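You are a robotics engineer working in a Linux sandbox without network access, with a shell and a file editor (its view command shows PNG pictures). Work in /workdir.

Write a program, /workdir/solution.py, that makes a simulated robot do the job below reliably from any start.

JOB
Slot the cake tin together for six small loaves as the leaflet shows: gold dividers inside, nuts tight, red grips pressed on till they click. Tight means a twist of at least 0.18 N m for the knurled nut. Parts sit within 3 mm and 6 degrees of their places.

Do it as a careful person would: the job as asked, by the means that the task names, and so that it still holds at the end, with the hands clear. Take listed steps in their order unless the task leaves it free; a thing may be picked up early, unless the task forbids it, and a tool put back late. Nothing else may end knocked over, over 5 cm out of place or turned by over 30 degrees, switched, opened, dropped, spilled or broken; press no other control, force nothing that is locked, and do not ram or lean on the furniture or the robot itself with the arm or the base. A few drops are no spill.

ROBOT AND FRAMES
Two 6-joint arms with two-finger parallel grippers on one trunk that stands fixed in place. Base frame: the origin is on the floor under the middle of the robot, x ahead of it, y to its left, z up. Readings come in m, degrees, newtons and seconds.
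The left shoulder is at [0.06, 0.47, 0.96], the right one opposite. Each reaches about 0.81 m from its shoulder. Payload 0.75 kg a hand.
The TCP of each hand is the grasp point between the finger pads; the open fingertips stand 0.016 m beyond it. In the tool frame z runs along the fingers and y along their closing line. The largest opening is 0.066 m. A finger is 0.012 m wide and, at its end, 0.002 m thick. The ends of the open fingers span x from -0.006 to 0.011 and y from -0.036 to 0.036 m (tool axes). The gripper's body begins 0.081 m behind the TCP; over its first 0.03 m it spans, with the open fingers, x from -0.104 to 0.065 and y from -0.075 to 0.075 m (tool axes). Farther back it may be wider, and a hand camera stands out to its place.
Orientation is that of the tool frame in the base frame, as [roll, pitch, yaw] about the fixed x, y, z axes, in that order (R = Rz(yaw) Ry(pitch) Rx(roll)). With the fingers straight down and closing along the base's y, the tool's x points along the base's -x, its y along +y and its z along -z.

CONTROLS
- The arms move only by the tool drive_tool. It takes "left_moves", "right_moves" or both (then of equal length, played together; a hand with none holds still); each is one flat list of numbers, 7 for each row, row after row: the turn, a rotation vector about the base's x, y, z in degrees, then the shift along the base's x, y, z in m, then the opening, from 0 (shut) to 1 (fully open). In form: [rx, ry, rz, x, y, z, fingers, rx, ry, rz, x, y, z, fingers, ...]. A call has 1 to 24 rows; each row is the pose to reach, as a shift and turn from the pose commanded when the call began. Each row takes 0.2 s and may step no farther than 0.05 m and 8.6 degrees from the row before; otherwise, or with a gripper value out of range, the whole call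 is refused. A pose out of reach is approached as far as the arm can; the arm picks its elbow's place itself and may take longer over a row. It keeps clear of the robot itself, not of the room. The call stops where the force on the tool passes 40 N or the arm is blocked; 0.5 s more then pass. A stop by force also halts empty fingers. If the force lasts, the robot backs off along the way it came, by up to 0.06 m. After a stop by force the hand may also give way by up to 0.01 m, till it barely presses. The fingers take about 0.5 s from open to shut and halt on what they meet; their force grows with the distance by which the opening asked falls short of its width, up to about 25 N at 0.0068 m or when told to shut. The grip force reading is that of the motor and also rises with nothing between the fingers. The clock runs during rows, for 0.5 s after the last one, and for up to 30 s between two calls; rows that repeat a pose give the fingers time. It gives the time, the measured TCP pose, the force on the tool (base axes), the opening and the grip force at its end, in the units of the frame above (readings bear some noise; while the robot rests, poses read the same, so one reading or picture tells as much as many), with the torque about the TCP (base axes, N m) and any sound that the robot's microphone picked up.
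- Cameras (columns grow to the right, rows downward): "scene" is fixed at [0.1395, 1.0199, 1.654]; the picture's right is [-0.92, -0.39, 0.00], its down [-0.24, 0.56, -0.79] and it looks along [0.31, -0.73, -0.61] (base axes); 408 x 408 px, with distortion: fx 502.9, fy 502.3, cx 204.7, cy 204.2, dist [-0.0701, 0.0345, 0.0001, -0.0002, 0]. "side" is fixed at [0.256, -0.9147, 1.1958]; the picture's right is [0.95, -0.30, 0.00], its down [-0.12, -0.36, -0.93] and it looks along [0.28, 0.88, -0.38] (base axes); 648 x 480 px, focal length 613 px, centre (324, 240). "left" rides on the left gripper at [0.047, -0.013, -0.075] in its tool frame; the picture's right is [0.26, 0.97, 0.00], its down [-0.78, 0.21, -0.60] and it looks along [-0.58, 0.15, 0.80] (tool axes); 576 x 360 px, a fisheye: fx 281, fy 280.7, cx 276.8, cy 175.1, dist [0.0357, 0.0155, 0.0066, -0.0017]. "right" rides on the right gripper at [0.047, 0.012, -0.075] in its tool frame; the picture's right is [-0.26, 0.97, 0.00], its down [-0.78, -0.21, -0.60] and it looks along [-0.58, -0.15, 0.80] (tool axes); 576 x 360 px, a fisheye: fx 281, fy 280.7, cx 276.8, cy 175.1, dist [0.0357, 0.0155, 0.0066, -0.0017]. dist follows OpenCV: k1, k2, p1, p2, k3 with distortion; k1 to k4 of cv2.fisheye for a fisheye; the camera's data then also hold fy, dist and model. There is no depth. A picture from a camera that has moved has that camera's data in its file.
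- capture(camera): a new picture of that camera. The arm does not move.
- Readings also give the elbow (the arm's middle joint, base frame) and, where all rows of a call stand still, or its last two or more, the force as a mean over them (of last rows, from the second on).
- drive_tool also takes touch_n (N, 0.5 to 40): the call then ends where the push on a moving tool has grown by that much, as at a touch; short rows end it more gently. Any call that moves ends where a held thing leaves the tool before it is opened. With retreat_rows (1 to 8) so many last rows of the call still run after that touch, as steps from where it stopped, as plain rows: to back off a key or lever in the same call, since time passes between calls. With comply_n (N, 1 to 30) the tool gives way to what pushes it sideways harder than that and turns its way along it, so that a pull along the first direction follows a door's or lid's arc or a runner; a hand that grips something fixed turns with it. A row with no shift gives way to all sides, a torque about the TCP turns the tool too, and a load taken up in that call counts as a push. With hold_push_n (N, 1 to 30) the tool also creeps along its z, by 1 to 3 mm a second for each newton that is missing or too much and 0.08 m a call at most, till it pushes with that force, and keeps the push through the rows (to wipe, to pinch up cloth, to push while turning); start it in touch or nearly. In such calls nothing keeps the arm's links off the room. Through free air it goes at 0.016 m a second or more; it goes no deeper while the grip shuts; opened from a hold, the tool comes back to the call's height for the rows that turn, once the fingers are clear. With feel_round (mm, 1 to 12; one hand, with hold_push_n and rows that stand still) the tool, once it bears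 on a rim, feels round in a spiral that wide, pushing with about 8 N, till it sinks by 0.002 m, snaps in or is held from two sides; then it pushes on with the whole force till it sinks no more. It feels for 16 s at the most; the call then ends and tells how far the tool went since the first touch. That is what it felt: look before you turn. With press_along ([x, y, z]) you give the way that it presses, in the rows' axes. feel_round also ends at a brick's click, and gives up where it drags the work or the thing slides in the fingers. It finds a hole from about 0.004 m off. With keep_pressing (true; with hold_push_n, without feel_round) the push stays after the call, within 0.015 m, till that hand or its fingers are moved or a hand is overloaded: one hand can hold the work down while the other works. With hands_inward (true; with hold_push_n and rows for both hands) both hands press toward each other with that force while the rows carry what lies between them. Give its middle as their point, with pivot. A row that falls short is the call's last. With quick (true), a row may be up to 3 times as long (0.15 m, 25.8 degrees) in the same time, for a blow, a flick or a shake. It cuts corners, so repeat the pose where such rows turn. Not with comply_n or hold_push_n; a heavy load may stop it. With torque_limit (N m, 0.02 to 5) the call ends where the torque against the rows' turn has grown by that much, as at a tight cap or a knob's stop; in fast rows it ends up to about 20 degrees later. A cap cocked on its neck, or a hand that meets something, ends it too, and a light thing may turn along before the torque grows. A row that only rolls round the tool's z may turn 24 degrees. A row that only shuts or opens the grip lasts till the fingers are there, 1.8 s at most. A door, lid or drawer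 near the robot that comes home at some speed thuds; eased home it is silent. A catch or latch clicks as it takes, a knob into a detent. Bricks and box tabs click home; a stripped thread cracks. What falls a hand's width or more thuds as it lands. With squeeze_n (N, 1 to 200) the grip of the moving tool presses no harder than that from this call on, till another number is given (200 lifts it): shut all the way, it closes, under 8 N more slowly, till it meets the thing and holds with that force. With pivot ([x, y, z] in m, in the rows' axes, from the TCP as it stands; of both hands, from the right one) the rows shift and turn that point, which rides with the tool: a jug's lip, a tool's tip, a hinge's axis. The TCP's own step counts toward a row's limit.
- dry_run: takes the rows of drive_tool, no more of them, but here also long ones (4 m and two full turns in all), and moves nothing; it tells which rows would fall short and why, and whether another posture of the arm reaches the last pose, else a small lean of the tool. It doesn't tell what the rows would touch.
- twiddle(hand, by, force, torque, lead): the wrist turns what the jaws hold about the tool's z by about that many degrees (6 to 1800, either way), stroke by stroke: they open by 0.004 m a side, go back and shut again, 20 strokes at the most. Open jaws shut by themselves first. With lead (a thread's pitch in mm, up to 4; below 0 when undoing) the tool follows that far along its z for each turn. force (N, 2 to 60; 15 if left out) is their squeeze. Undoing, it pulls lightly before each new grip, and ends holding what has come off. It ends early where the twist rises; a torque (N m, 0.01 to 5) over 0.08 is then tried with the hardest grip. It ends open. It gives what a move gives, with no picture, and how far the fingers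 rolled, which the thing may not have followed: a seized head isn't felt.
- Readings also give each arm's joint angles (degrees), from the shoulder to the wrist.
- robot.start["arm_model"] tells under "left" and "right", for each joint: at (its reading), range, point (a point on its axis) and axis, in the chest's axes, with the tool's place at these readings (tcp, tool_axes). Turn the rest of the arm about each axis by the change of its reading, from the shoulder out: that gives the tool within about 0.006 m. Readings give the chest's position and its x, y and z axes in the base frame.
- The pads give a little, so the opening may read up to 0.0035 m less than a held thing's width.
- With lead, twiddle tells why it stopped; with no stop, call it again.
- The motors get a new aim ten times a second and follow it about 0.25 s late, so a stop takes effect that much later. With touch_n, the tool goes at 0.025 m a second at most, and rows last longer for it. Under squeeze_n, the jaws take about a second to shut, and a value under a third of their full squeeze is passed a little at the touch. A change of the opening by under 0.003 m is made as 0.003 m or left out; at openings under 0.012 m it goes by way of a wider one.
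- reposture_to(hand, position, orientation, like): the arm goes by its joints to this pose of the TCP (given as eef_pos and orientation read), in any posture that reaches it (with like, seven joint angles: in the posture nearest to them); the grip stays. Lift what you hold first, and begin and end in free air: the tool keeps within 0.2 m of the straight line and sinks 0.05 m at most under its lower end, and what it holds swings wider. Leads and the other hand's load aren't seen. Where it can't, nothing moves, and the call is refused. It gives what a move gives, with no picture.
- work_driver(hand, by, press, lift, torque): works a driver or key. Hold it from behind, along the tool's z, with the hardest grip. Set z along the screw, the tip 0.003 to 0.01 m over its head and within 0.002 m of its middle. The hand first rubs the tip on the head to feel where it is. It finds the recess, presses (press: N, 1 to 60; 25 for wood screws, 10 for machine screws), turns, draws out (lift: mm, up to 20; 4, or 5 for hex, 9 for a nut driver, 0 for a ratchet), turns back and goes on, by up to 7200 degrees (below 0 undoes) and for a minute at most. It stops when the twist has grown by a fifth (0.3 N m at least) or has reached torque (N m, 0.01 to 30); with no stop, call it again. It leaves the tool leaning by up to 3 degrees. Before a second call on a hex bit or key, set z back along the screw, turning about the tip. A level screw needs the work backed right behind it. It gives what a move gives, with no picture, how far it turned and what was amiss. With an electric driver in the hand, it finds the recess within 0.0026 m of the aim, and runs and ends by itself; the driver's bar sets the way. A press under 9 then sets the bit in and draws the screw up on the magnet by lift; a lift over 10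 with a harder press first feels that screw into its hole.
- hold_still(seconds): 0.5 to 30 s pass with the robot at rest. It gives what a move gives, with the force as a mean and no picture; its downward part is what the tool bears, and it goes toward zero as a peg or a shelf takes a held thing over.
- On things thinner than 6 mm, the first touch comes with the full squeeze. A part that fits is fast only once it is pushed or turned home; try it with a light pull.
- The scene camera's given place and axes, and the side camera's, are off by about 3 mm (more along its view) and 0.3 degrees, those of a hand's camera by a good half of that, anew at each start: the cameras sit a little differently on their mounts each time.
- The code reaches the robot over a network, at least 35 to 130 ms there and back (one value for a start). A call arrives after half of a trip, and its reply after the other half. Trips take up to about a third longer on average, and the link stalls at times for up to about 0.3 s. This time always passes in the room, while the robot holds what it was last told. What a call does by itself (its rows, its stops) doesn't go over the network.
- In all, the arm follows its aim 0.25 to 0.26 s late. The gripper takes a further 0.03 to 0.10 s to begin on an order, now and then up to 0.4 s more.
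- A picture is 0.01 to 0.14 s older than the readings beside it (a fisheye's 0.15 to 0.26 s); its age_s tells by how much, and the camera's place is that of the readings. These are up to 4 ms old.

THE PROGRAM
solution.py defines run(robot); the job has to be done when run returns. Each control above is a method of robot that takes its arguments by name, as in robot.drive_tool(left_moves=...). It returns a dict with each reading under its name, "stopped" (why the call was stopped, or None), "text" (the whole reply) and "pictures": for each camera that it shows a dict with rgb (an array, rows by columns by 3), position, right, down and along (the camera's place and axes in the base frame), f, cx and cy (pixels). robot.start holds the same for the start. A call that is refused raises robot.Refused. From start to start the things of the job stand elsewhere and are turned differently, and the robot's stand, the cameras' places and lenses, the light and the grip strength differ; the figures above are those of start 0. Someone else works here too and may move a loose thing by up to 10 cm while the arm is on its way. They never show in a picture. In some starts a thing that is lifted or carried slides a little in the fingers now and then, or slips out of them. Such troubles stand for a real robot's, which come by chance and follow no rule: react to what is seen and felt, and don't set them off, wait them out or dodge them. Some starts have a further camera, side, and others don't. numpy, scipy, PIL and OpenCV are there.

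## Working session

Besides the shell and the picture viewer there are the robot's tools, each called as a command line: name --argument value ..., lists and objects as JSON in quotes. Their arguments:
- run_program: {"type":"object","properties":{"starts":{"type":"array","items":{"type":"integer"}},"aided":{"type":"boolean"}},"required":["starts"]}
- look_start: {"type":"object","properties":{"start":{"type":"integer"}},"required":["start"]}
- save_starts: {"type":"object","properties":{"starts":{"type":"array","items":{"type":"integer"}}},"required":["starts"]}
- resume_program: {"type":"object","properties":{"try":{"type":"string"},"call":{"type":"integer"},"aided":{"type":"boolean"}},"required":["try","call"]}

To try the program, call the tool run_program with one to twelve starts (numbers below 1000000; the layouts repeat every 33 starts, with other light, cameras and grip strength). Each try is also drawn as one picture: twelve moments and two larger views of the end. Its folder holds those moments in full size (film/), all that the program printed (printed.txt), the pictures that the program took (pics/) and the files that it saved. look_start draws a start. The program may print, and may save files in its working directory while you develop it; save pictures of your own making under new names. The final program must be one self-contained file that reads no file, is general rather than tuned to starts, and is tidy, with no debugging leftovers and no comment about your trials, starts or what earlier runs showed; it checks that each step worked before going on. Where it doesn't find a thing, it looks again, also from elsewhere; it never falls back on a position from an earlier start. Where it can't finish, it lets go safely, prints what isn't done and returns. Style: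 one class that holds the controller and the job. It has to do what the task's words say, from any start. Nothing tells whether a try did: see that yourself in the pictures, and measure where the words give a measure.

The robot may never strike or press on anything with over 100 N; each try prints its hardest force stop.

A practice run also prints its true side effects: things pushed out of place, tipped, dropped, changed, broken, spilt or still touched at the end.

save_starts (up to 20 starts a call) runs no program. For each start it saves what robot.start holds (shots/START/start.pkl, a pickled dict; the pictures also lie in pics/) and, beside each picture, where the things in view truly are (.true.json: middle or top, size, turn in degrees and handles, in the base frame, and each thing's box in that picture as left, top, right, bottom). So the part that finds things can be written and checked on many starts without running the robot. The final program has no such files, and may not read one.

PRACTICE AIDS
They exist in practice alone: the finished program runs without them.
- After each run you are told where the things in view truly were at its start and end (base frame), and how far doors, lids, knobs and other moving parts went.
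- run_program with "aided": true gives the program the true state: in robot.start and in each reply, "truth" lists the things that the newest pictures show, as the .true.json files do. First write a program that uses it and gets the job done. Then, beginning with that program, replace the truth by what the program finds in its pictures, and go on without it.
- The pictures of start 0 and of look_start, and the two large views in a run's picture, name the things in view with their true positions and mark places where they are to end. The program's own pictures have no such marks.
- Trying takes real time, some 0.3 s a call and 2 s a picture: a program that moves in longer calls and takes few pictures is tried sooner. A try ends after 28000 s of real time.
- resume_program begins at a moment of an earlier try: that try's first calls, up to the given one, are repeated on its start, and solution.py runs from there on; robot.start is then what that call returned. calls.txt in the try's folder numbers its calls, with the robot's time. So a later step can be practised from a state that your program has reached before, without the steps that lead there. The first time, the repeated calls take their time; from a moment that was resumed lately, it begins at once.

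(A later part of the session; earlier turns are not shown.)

```bash
cd /workdir && cat p1_geo.py | sed -n 40,200p; cat p2_vis.py p2_w_sweep.py
```

```text
def nudge(step):
    """Pose of a small step: three shifts, then three turns."""
    return pose(step[:3], turn(step[3:]))


def step_of(frame):
    return np.r_[frame[:3, 3], turn_of(frame)]


def inverse(frame):
    return pose(-frame[:3, :3].T @ frame[:3, 3], frame[:3, :3].T)


def apply(frame, points):
    return np.asarray(points, float) @ frame[:3, :3].T + frame[:3, 3]


def shifted(frame, shift):
    return pose(frame[:3, 3] + shift, frame)


def yaw_of(frame):
    return np.arctan2(frame[1, 0], frame[0, 0])


def facing(frame, heading):
    """The frame or its half turn about z, whichever has its x nearer to the heading."""
    return frame if np.cos(yaw_of(frame) - heading) > 0 else frame @ flat(0, 0, 0, np.pi)


def wrap(angle, period=2 * np.pi):
    return (angle + period / 2) % period - period / 2


def length(vector):
    return np.linalg.norm(vector, axis=-1)


def unit(vector):
    return vector / (length(vector)[..., None] + 1e-12)


def angle_between(a, b):
    return np.arccos(np.clip(unit(a) @ unit(b), -1, 1))


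def spread(shift_mm, turn_deg):
    """Standard deviations of a step, each given once or for the three axes."""
    return np.r_[np.broadcast_to(shift_mm, 3) * MM, np.broadcast_to(turn_deg, 3) * DEG]


def circle(radius, count=12):
    angles = np.arange(count) * 2 * np.pi / count
    return radius * np.c_[np.cos(angles), np.sin(angles)]


def box_corners(low, high):
    return np.array([(x, y, z) for x in (low[0], high[0]) for y in (low[1], high[1]) for z in (low[2], high[2])])


def rpy_axes(angles):
    return Rotation.from_euler("xyz", angles, degrees=True).as_matrix()


def hand_axes(heading, lean=0.0, roll=0.0):
    """Fingers down, leaning towards the heading, then rolled about themselves."""
    return turn(heading * Z) @ turn(-lean * Y) @ np.diag([-1.0, 1, -1]) @ turn(roll * Z)


# ----------------------------------------------------------------- cameras

def camera_pose(shot):
    u, _, v = np.linalg.svd(np.column_stack([shot["right"], shot["down"], shot["along"]]))
    return pose(shot["position"], u @ v)


def project(shot, points):
    """Pixels of points given in the camera's frame; those out of its cone land far outside."""
    x, y, z = np.moveaxis(points, -1, 0)
    k = shot.get("dist", np.zeros(5))
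    radius = np.hypot(x, y) + 1e-12
    angle = np.arctan2(radius, z)
    if shot.get("model") == "fisheye":
        a2 = angle ** 2
        scale = angle * (1 + a2 * (k[0] + a2 * (k[1] + a2 * (k[2] + a2 * k[3])))) / radius
        u, v, wide = x * scale, y * scale, angle > 1.1
    else:
        x, y = x / np.maximum(z, 1e-3), y / np.maximum(z, 1e-3)
        r2 = x * x + y * y
        scale = 1 + r2 * (k[0] + r2 * (k[1] + r2 * k[4]))
        u = x * scale + 2 * k[2] * x * y + k[3] * (r2 + 2 * x * x)
        v = y * scale + k[2] * (r2 + 2 * y * y) + 2 * k[3] * x * y
        wide = angle > 0.95
    pixels = np.stack([shot["f"] * u + shot["cx"], shot.get("fy", shot["f"]) * v + shot["cy"]], -1)
    return np.where(wide[..., None], -1e3, pixels - PIXEL_CENTRE)


def rays(shot, pixels):
    """Unit directions, in the camera's frame, through the given pixels."""
    pixels = np.asarray(pixels, float).reshape(-1, 1, 2) + PIXEL_CENTRE
    matrix = np.array([[shot["f"], 0, shot["cx"]], [0, shot.get("fy", shot["f"]), shot["cy"]], [0, 0, 1]])
    undo = cv2.fisheye.undistortPoints if shot.get("model") == "fisheye" else cv2.undistortPoints
    plain = undo(pixels, matrix, np.asarray(shot.get("dist", np.zeros(5)), float)).reshape(-1, 2)
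    return unit(np.c_[plain, np.ones(len(plain))])


PIXEL_CENTRE = 0.5


def pick_up(image, pixels, outside=0):
    """Interpolated values of an image at an array (rows, columns, 2) of pixels."""
    pixels = pixels.astype(np.float32)
    return cv2.remap(image, pixels[..., 0], pixels[..., 1], cv2.INTER_LINEAR,
                     borderMode=cv2.BORDER_CONSTANT, borderValue=(outside,) * 4)


def in_picture(shot, pixels, border=3):
    rows, columns = shot["rgb"].shape[:2]
    return np.all((pixels > border) & (pixels < (columns - 1 - border, rows - 1 - border)), -1)


def make_view(shot, node, blocked=None, solids=()):
    """A picture made ready for fitting. `node` is its camera; the mask `blocked` and the solids hide the scene."""
    rgb = shot["rgb"].astype(np.float32)
    fisheye = shot.get("model") == "fisheye"
    smooth = cv2.GaussianBlur(rgb, (0, 0), 1.0 if fisheye else 0.7)
    level = cv2.GaussianBlur(rgb.mean(2), (0, 0), 5)[..., None] + 25
    mix = np.array([[0.58, 0.58, 0.58], [1.4, 0, -1.4], [-1.0, 2.0, -1.0]], np.float32)
    colours = smooth @ mix.T
    slopes = [cv2.Sobel(colours, cv2.CV_32F, dx, 1 - dx, ksize=3, scale=1 / 8) for dx in (1, 0)]
    if blocked is None:
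        blocked = np.zeros(rgb.shape[:2], np.uint8)
    return Record(shot=shot, node=node, smooth=smooth, slopes=slopes, level=level[..., 0],
                  free=(blocked == 0).astype(np.float32), blur=1.6 if fisheye else 1.0, solids=list(solids), red=None)


# ------------------------------------------------------- shapes and frames

def make_node(frame, parent=None, shape=None, name=""):
    return Record(local=frame.copy(), parent=parent, shape=shape, name=name)


def hang(node, parent):
    """Gives a node another parent, leaving it where it is."""
    frame, node.parent = world(node), parent
    node.local = frame if parent is None else inverse(world(parent)) @ frame


def without(nodes, *unwanted):
    return [node for node in nodes if not any(node is other for other in unwanted)]


def solids_of(bodies):
    return [(world(body), body.shape.boxes) for body in bodies]


def world(node):
    return node.local if node.parent is None else world(node.parent) @ node.local


def hangs_on(node, other):
    return node is not None and (node is other or hangs_on(node.parent, other))


def make_shape(lines, boxes=(), rods=()):
    """Lines are rows of: point, tangent, half thickness, outward normal, trust, warmth, half strip.

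    A line is the rim of a sheet: its near edge always shows, its far edge when the rim faces the camera.
    A line with a strip is a slot, of which both sides show.
    Warmth tells whether the outside is more wood-coloured (1) or less (-1) than the inside.
    Rods are upright cylinders (x, y, bottom, top, radius, trust); boxes (low, high) only hide.
    """
    lines, boxes = np.vstack(lines), np.array(boxes, float).reshape(-1, 2, 3)
    points = [lines[:, :3]] + [box_corners(*box) for box in boxes]
    points += [apply(pose((x, y, top)), np.c_[circle(radius, 6), np.zeros(6)]) for x, y, _, top, radius, _ in rods]
    return Record(lines=lines, boxes=boxes, rods=list(rods), points=np.vstack(points))


def line(a, b, half, normal=(0, 0, 0), trust=1.0, warmth=0, strip=(0, 0, 0), spacing=4 * MM):
    a, b = np.array(a, float), np.array(b, float)
    count = max(1, int(round(length(b - a) / spacing)))
    points = a + np.outer((np.arange(count) + 0.5) / count, b - a)
    return np.c_[points, np.tile(np.r_[unit(b - a), half, normal, trust, warmth, strip], (count, 1))]


def ring(centre, radius, half, count, trust=1.0):
    angles = np.arange(count) * 2 * np.pi / count
    out = np.c_[np.cos(angles), np.sin(angles), np.zeros(count)]
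    return np.c_[centre + radius * out, np.cross(Z, out), np.tile(half * Z, (count, 1)), out,
                 np.tile([trust, 0, 0, 0, 0], (count, 1))]


def sheet_rim(low, high, thin, sides=None, **options):
    """The four rims of a box that is thin along one axis."""
    low, high = np.array(low, float), np.array(high, float)
    middle, half = (low + high) / 2, np.diag(high - low) / 2
    across = [axis for axis in range(3) if axis != thin]
    lines = []
    for out, along in (across, across[::-1]):
        for sign in (-1, 1):
            if sides is None or (out, sign) in sides:
                centre = middle + sign * half[out]
                reach = half[along] - unit(half[along]) * MM
                lines.append(line(centre - reach, centre + reach, half[thin], sign * unit(half[out]), **options))
    return lines


def box_edges(low, high, **options):
    """The twelve edges of a box, each as a rim of no thickness."""
    low, high = np.array(low, float), np.array(high, float)
    lines = []
    for along in range(3):
        a, b = [axis for axis in range(3) if axis != along]
        for at_a in (low[a], high[a]):
            for at_b in (low[b], high[b]):
                start, end = low.copy(), high.copy()
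                start[[a, b]] = end[[a, b]] = at_a, at_b
                lines.append(line(start, end, np.zeros(3), **options))
    return lines


def hidden(eye, points, solids, slack=1.2 * MM):
    """Which points are hidden from the eye by the boxes of the solids, given as (pose, boxes)."""
    result = np.zeros(len(points), bool)
    reach = 1 - slack / length(points - eye)[:, None]
    for frame, boxes in solids:
        if len(boxes) and len(points):
            start = (eye - frame[:3, 3]) @ frame[:3, :3]
            way = (points - eye) @ frame[:3, :3]
            times = (boxes - start) / np.where(np.abs(way) < 1e-9, 1e-9, way)[:, None, None]
            enter, leave = times.min(2).max(2), times.max(2).min(2)
            result |= ((enter < leave) & (enter < reach) & (leave > 0)).any(1)
    return result


def outline(shape, eye):
    """The edges of a shape as seen from the eye: pairs of points, tangents, outward ways, trust, warmth."""
    lines = shape.lines
    point, tangent, half, normal, strip = (lines[:, i:i + 3] for i in (0, 3, 6, 9, 14))
    sight = eye - point
    near = half * np.sign(np.sum(half * sight, 1))[:, None]
    both = np.sum(normal * sight, 1) > 0
    first, second = point + near + strip, point + np.where(both[:, None], -near, near) - strip
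    parts = [np.c_[first, second, tangent, normal, lines[:, 12:14]]]
    for x, y, bottom, top, radius, trust in shape.rods:
        side = radius * unit(np.cross(Z, eye - (x, y, 0)))
        axis = line((x, y, bottom), (x, y, top), np.zeros(3), trust=trust)
        parts.append(np.c_[axis[:, :3] + side, axis[:, :3] - side, axis[:, 3:6], axis[:, 9:14]])
    return np.vstack(parts)


# ------------------------------------------------------------ edge fitting

def edge_samples(view, bodies, solids):
    """The visible edge points of the bodies in a view."""
    camera = world(view.node)
    rows = []
    for index, body in enumerate(bodies):
        frame = world(body)
        edges = outline(body.shape, apply(inverse(frame), camera[:3, 3]))
        rows.append(np.c_[apply(frame, edges[:, :3]), apply(frame, edges[:, 3:6]), edges[:, 6:9] @ frame[:3, :3].T,
                          edges[:, 9:12] @ frame[:3, :3].T, edges[:, 12:], np.full(len(edges), index)])
    rows = np.vstack(rows)
    back = inverse(camera)

    def pixels(points):
        return project(view.shot, apply(back, points))

    # Edges that lie well apart in the picture are measured one by one.
    apart = length(pixels(rows[:, :3]) - pixels(rows[:, 3:6])) > 5 * view.blur
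    far = rows[apart]
    far[:, :3] = far[:, 3:6]
    rows[apart, 3:6] = rows[apart, :3]
    rows = np.vstack([rows, far])
    rows = rows[in_picture(view.shot, pixels(rows[:, :3])) & in_picture(view.shot, pixels(rows[:, 3:6]))]
    first, second = hidden(camera[:3, 3], np.vstack([rows[:, :3], rows[:, 3:6]]), solids + view.solids).reshape(2, -1)
    rows[second, 3:6] = rows[second, :3]
    rows[first, :3] = rows[first, 3:6]
    rows = rows[~(first & second)]
    point = (rows[:, :3] + rows[:, 3:6]) / 2
    at = pixels(point)
    slope = np.stack([pixels(point + 1e-5 * axis) - at for axis in np.eye(3)], -1) / 1e-5
    run = np.einsum("nij,nj->ni", slope, rows[:, 6:9])
    normal = unit(run)[:, ::-1] * (1, -1)
    pull = np.einsum("ni,nij->nj", normal, slope)
    # Points that crowd together in the picture tell no more than one of them.
    trust = rows[:, 12] * np.minimum(1, length(run) * 4 * MM / (3 * view.blur))
    return Record(point=point, at=at, normal=normal, pull=pull, trust=trust, body=rows[:, 14].astype(int),
                  width=np.abs(np.sum(pull * (rows[:, :3] - rows[:, 3:6]), 1)),
                  warmth=rows[:, 13] * np.sign(np.sum(pull * rows[:, 9:12], 1)))


def edge_profiles(view, samples, shifts):
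    """How much the picture looks like each sample's edge at each shift along its normal (0 to 1), and how sharply."""
    normal, width = samples.normal[:, None], samples.width[:, None]
    along = normal[..., ::-1] * (1, -1)
    centre = samples.at[:, None] + normal * shifts[:, None]
    across, beside = [], []
    for side in (-0.5, 0.5):
        spots = centre + side * width[..., None] * normal
        dx, dy = (sum(pick_up(slope, spots + k * view.blur * along) for k in (-1, 0, 1)) / 3 for slope in view.slopes)
        across.append(dx * normal[..., :1] + dy * normal[..., 1:])
        beside.append(dx * along[..., :1] + dy * along[..., 1:])
    overlap = np.exp(-(width / (2 * view.blur)) ** 2)

    def energy(pair):
        return (np.sum((pair[0] + pair[1]) ** 2, -1) / (2 + 2 * overlap)
                + np.sum((pair[0] - pair[1]) ** 2, -1) / (2.15 - 2 * overlap))

    sharp = energy(across)
    faint = (0.035 / view.blur * pick_up(view.level, centre, 255)) ** 2
    score = sharp / (sharp + faint + 6 * energy(beside))
    warmer = samples.warmth[:, None] * (across[0] + across[1])[..., 1]
    score *= np.where(warmer < 0, 0.3, 1)
    return score, sharp, pick_up(view.free, centre) > 0.99


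def measure(views, bodies, solids, free, scale, reach):
    """Edge profiles of all views, with the way in which each moves with the free nodes."""
    shifts = np.arange(-reach, reach + 0.1, 0.5 if reach < 12 else 1.0)
    parts = []
    for index, view in enumerate(views):
        samples = edge_samples(view, bodies, solids)
        if not len(samples.at):
            continue
        blocks = []
        for node in free:
            frame = world(node)
            sign = np.array([hangs_on(body, node) for body in bodies], float) - hangs_on(view.node, node)
            pull = samples.pull @ frame[:3, :3] * sign[samples.body][:, None]
            blocks += [pull, np.cross(apply(inverse(frame), samples.point), pull)]
        parts.append((np.hstack(blocks) @ scale, *edge_profiles(view, samples, shifts), samples.trust, samples.body,
                      np.full(len(samples.at), index), samples.at, samples.normal))
    if not parts:
        return None
    moves, score, sharp, free_spot, trust, body, view, at, normal = map(np.concatenate, zip(*parts))
    left, middle, right = sharp[:, :-2], sharp[:, 1:-1], sharp[:, 2:]
    peak = np.pad((middle >= left) & (middle > right), ((0, 0), (1, 1))) & free_spot
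    fine = np.pad(0.5 * (left - right) / np.minimum(left - 2 * middle + right, -1e-9), ((0, 0), (1, 1)))
    # A peak counts for less beside a much stronger one.
    rival = maximum_filter1d(sharp, 2 * int(2.5 / (shifts[1] - shifts[0])) + 1, axis=1)
    strength = np.where(peak, score * np.sqrt(sharp / (rival + 1e-9)), 0)
    best = np.argsort(-strength, 1)[:, :4 + int(reach) // 3]
    where = np.take_along_axis(shifts + np.clip(fine, -1, 1) * (shifts[1] - shifts[0]), best, 1)
    return Record(moves=moves, shifts=shifts, strength=strength, open=free_spot, trust=trust, body=body, view=view,
                  at=at, normal=normal, where=where, how=np.take_along_axis(strength, best, 1))


def match(seen, step, tolerance):
    """For each sample the best edge near where the step puts it: its offset from there and its quality."""
    offset = seen.where - (seen.moves @ step)[:, None]
    quality = seen.how * np.exp(-0.5 * (offset / tolerance) ** 2)
    best = quality.argmax(1)[:, None]
    return np.take_along_axis(offset, best, 1)[:, 0], np.take_along_axis(quality, best, 1)[:, 0]


def settle(seen, state, step, tolerances):
    """Robust least squares on the measured profiles. Returns the step, its merit and its information."""
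    for tolerance in tolerances:
        offset, quality = match(seen, step, tolerance)
        weighted = seen.moves.T * (seen.trust * quality / max(tolerance, EDGE_NOISE) ** 2)
        information = weighted @ seen.moves + np.eye(len(state))
        step = step + np.linalg.solve(information, weighted @ offset - state - step)
    merit = seen.trust @ match(seen, step, 1.0)[1] - 0.8 * np.sum((state + step) ** 2)
    return step, merit, information


def search(seen, state, count):
    """Promising steps among many drawn from the prior, along the ways that show in the pictures."""
    sizes, ways = np.linalg.eigh(seen.moves.T @ seen.moves / len(seen.moves))
    ways = ways[:, sizes >= min(0.2, sizes[-1])].T
    draws = np.random.default_rng(0).standard_normal((count, len(ways))) * np.linspace(0.3, 1.4, count)[:, None]
    draws = draws @ ways - state
    size = seen.shifts[1] - seen.shifts[0]
    span = max(3, len(seen.shifts) // 12) | 1
    table = uniform_filter1d(maximum_filter1d(seen.strength, span, axis=1), span, axis=1)
    table = np.where(seen.open, table - table.mean(1, keepdims=True), 0) * seen.trust[:, None]
    table = np.pad(table, ((0, 0), (1, 1))).astype(np.float32)
    rows = np.arange(0, len(table), 1 + len(table) // 500)
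    moved = (draws @ seen.moves[rows].T).astype(np.float32)
    index = np.clip((moved - seen.shifts[0]) / size + 1.5, 0, table.shape[1] - 1).astype(np.int32)
    merit = table[rows, index].sum(1) - 0.3 * np.sum((draws + state) ** 2, 1)
    found = []
    while len(found) < 10 and merit.max() > -np.inf:
        best = merit.argmax()
        found.append(draws[best])
        merit[np.sqrt(np.mean((moved - moved[best]) ** 2, 1)) < span * size * 0.5] = -np.inf
    return found, span * size


EDGE_NOISE = 1.0


def fit(views, bodies, nodes, scale, others=(), draws=2500, rounds=2):
    """Moves the nodes till the bodies' edges lie on those in the pictures; `others` only hide.

    `scale` holds the nodes' standard deviations in their own frames, or a square root of their covariance.
    Returns the share of edges found for each body, the move in units of `scale` and its information.
    """
    if np.ndim(scale) == 1:
        scale = np.diag(scale)[:, scale > 0]
    starts = [node.local.copy() for node in nodes]

    def look(state, reach):
        for node, start, step in zip(nodes, starts, (scale @ state).reshape(-1, 6)):
            node.local = start @ nudge(step)
        return measure(views, bodies, solids_of([*bodies, *others]), nodes, scale, reach)

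    state = np.zeros(scale.shape[1])
    seen = look(state, 5)
    if seen is not None and draws:
        reach = np.clip(3 * np.percentile(length(seen.moves), 75), 5, 45) // 1
        seen = look(state, reach) if reach > 5 else seen
        steps, width = search(seen, state, draws)
        tried = [settle(seen, state, step, np.geomspace(max(width, 2.0), 1.0, 6)) for step in [0 * state] + steps]
        tried.sort(key=lambda result: -result[1])
        rivals = [tried[0][0]]
        for step, merit, _ in tried[1:]:
            fresh = all(np.sqrt(np.mean((seen.moves @ (step - other)) ** 2)) > 1 for other in rivals)
            if fresh and merit > 0.75 * tried[0][1] and len(rivals) < 3:
                rivals.append(step)
    else:
        rivals = [state]
    results = []
    for state in rivals:
        for tolerances in [(2.5, 2, 1.5, 1.2, 1)] * (rounds - 1) + [(1.2, 1, 0.8, 0.8)]:
            seen = look(state, 5)
            if seen is None:
                break
            step, merit, information = settle(seen, state, 0 * state, tolerances)
            state = state + step
        else:
            results.append((merit, state, step, information, seen))
    if not results:
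        look(0 * state, 1)
        return Record(merit=0.0, count=np.zeros(len(bodies)), share=np.zeros(len(bodies)), total=0.0, strain=0.0,
                      by_view=np.zeros(len(views)), state=0 * state, information=np.eye(len(state)), seen=None)
    merit, state, step, information, seen = max(results, key=lambda result: result[0])
    for node, start, change in zip(nodes, starts, (scale @ state).reshape(-1, 6)):
        node.local = start @ nudge(change)
    offset, quality = match(seen, step, 1.0)
    expected = seen.trust * seen.open[:, len(seen.shifts) // 2]
    count = np.bincount(seen.body, expected, len(bodies))
    found = np.bincount(seen.body, expected * quality, len(bodies))
    seen.offset, seen.quality = offset, quality
    by_view = np.bincount(seen.view, expected * quality, len(views)) / (np.bincount(seen.view, expected, len(views)) + 1e-6)
    return Record(merit=merit, count=count, share=found / (count + 1e-6), total=found.sum() / (count.sum() + 1e-6),
                  by_view=by_view, strain=length(state), state=state, information=information, seen=seen)



# ------------------------------------------------------ searching the table

def table_grid(low, high, height, size):
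    """Points (rows along x, columns along y) of a level grid."""
    x, y = np.meshgrid(np.arange(low[0], high[0], size), np.arange(low[1], high[1], size), indexing="ij")
    return np.stack([x, y, np.full_like(x, height)], -1)


def grid_pixels(view, grid, solids):
    """Where a grid shows in a view, and which of its points can be seen."""
    camera = world(view.node)
    pixels = project(view.shot, apply(inverse(camera), grid))
    coarse = grid[::4, ::4]
    covered = hidden(camera[:3, 3], coarse.reshape(-1, 3), [*solids, *view.solids]).reshape(coarse.shape[:2])
    covered = cv2.resize(covered.astype(np.uint8), grid.shape[1::-1], interpolation=cv2.INTER_NEAREST)
    return pixels, (pick_up(view.free, pixels) > 0.99) & (covered == 0) & in_picture(view.shot, pixels)


def edge_maps(views, grid, solids, angles):
    """For each direction on the table, how well the pictures show a level edge at each grid point."""
    maps = np.zeros((len(angles), *grid.shape[:2]), np.float32)
    for view in views:
        pixels, seen = grid_pixels(view, grid, solids)
        dx, dy = view.slopes
        tensor = cv2.GaussianBlur(np.dstack([np.sum(a * b, 2) for a, b in ((dx, dx), (dx, dy), (dy, dy))]),
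                                  (0, 0), view.blur)
        xx, xy, yy = np.moveaxis(pick_up(tensor, pixels), -1, 0)
        faint = (0.05 / view.blur * pick_up(view.level, pixels, 255)) ** 2
        along_x, along_y = (np.moveaxis(np.gradient(pixels, axis=axis), -1, 0).astype(np.float32) for axis in (0, 1))
        for layer, angle in zip(maps, angles):
            u, v = float(np.cos(angle)) * along_x + float(np.sin(angle)) * along_y
            beside = (xx * u * u + 2 * xy * u * v + yy * v * v) / (u * u + v * v + 1e-9)
            score = cv2.dilate((xx + yy - beside) / (xx + yy + faint + 8 * beside), np.ones((2, 2), np.uint8))
            layer += seen * (score - 0.7 * cv2.blur(score, (9, 9)) - 0.05)
    return maps


def sweep(views, node, bodies, low, high, yaws, solids=(), size=4 * MM, count=3):
    """The likeliest poses on the table of a node and its bodies, judged by their long level edges."""
    lines = []
    for body in bodies:
        frame, rows = inverse(world(node)) @ world(body), body.shape.lines
        lines.append(np.c_[apply(frame, rows[:, :3] + np.abs(rows[:, 6:9]) * Z), rows[:, 3:6] @ frame[:3, :3].T])
    lines = np.vstack(lines)
    border = int(length(lines[:, :2]).max() / size) + 2
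    quarter = 30
    angles = np.arange(2 * quarter) * np.pi / (2 * quarter)
    steps = np.unique(np.round(np.asarray(yaws) / angles[1]).astype(int))
    used = np.unique(np.r_[steps, steps + quarter] % len(angles))
    merit = 0
    for height in {lines[:, 2].min().round(3), lines[:, 2].max().round(3)}:
        level = lines[(np.abs(lines[:, 2] - height) < 2.5 * MM) & (np.abs(lines[:, 5]) < 0.1)]
        grid = table_grid(np.subtract(low, border * size), np.add(high, border * size), TABLE + height, size)
        maps = dict(zip(used, edge_maps(views, grid, solids, angles[used])))
        rows, columns = np.array(grid.shape[:2]) - 2 * border
        sums = np.zeros((len(steps), rows, columns), np.float32)
        for total, step in zip(sums, steps):
            cells = np.round(level[:, :3] @ turn(step * angles[1] * Z).T / size).astype(int) + border
            for (i, j, _), across in zip(cells, np.abs(level[:, 4]) > 0.5):
                total += maps[(step + quarter * across) % len(angles)][i:i + rows, j:j + columns]
        merit = merit + sums
    peaks = np.argwhere(merit == maximum_filter(merit, 7))
    peaks = peaks[np.argsort(-merit[tuple(peaks.T)])[:count]]
    return [(flat(low[0] + i * size, low[1] + j * size, TABLE, steps[k] * angles[1]), merit[k, i, j])
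            for k, i, j in peaks]
```

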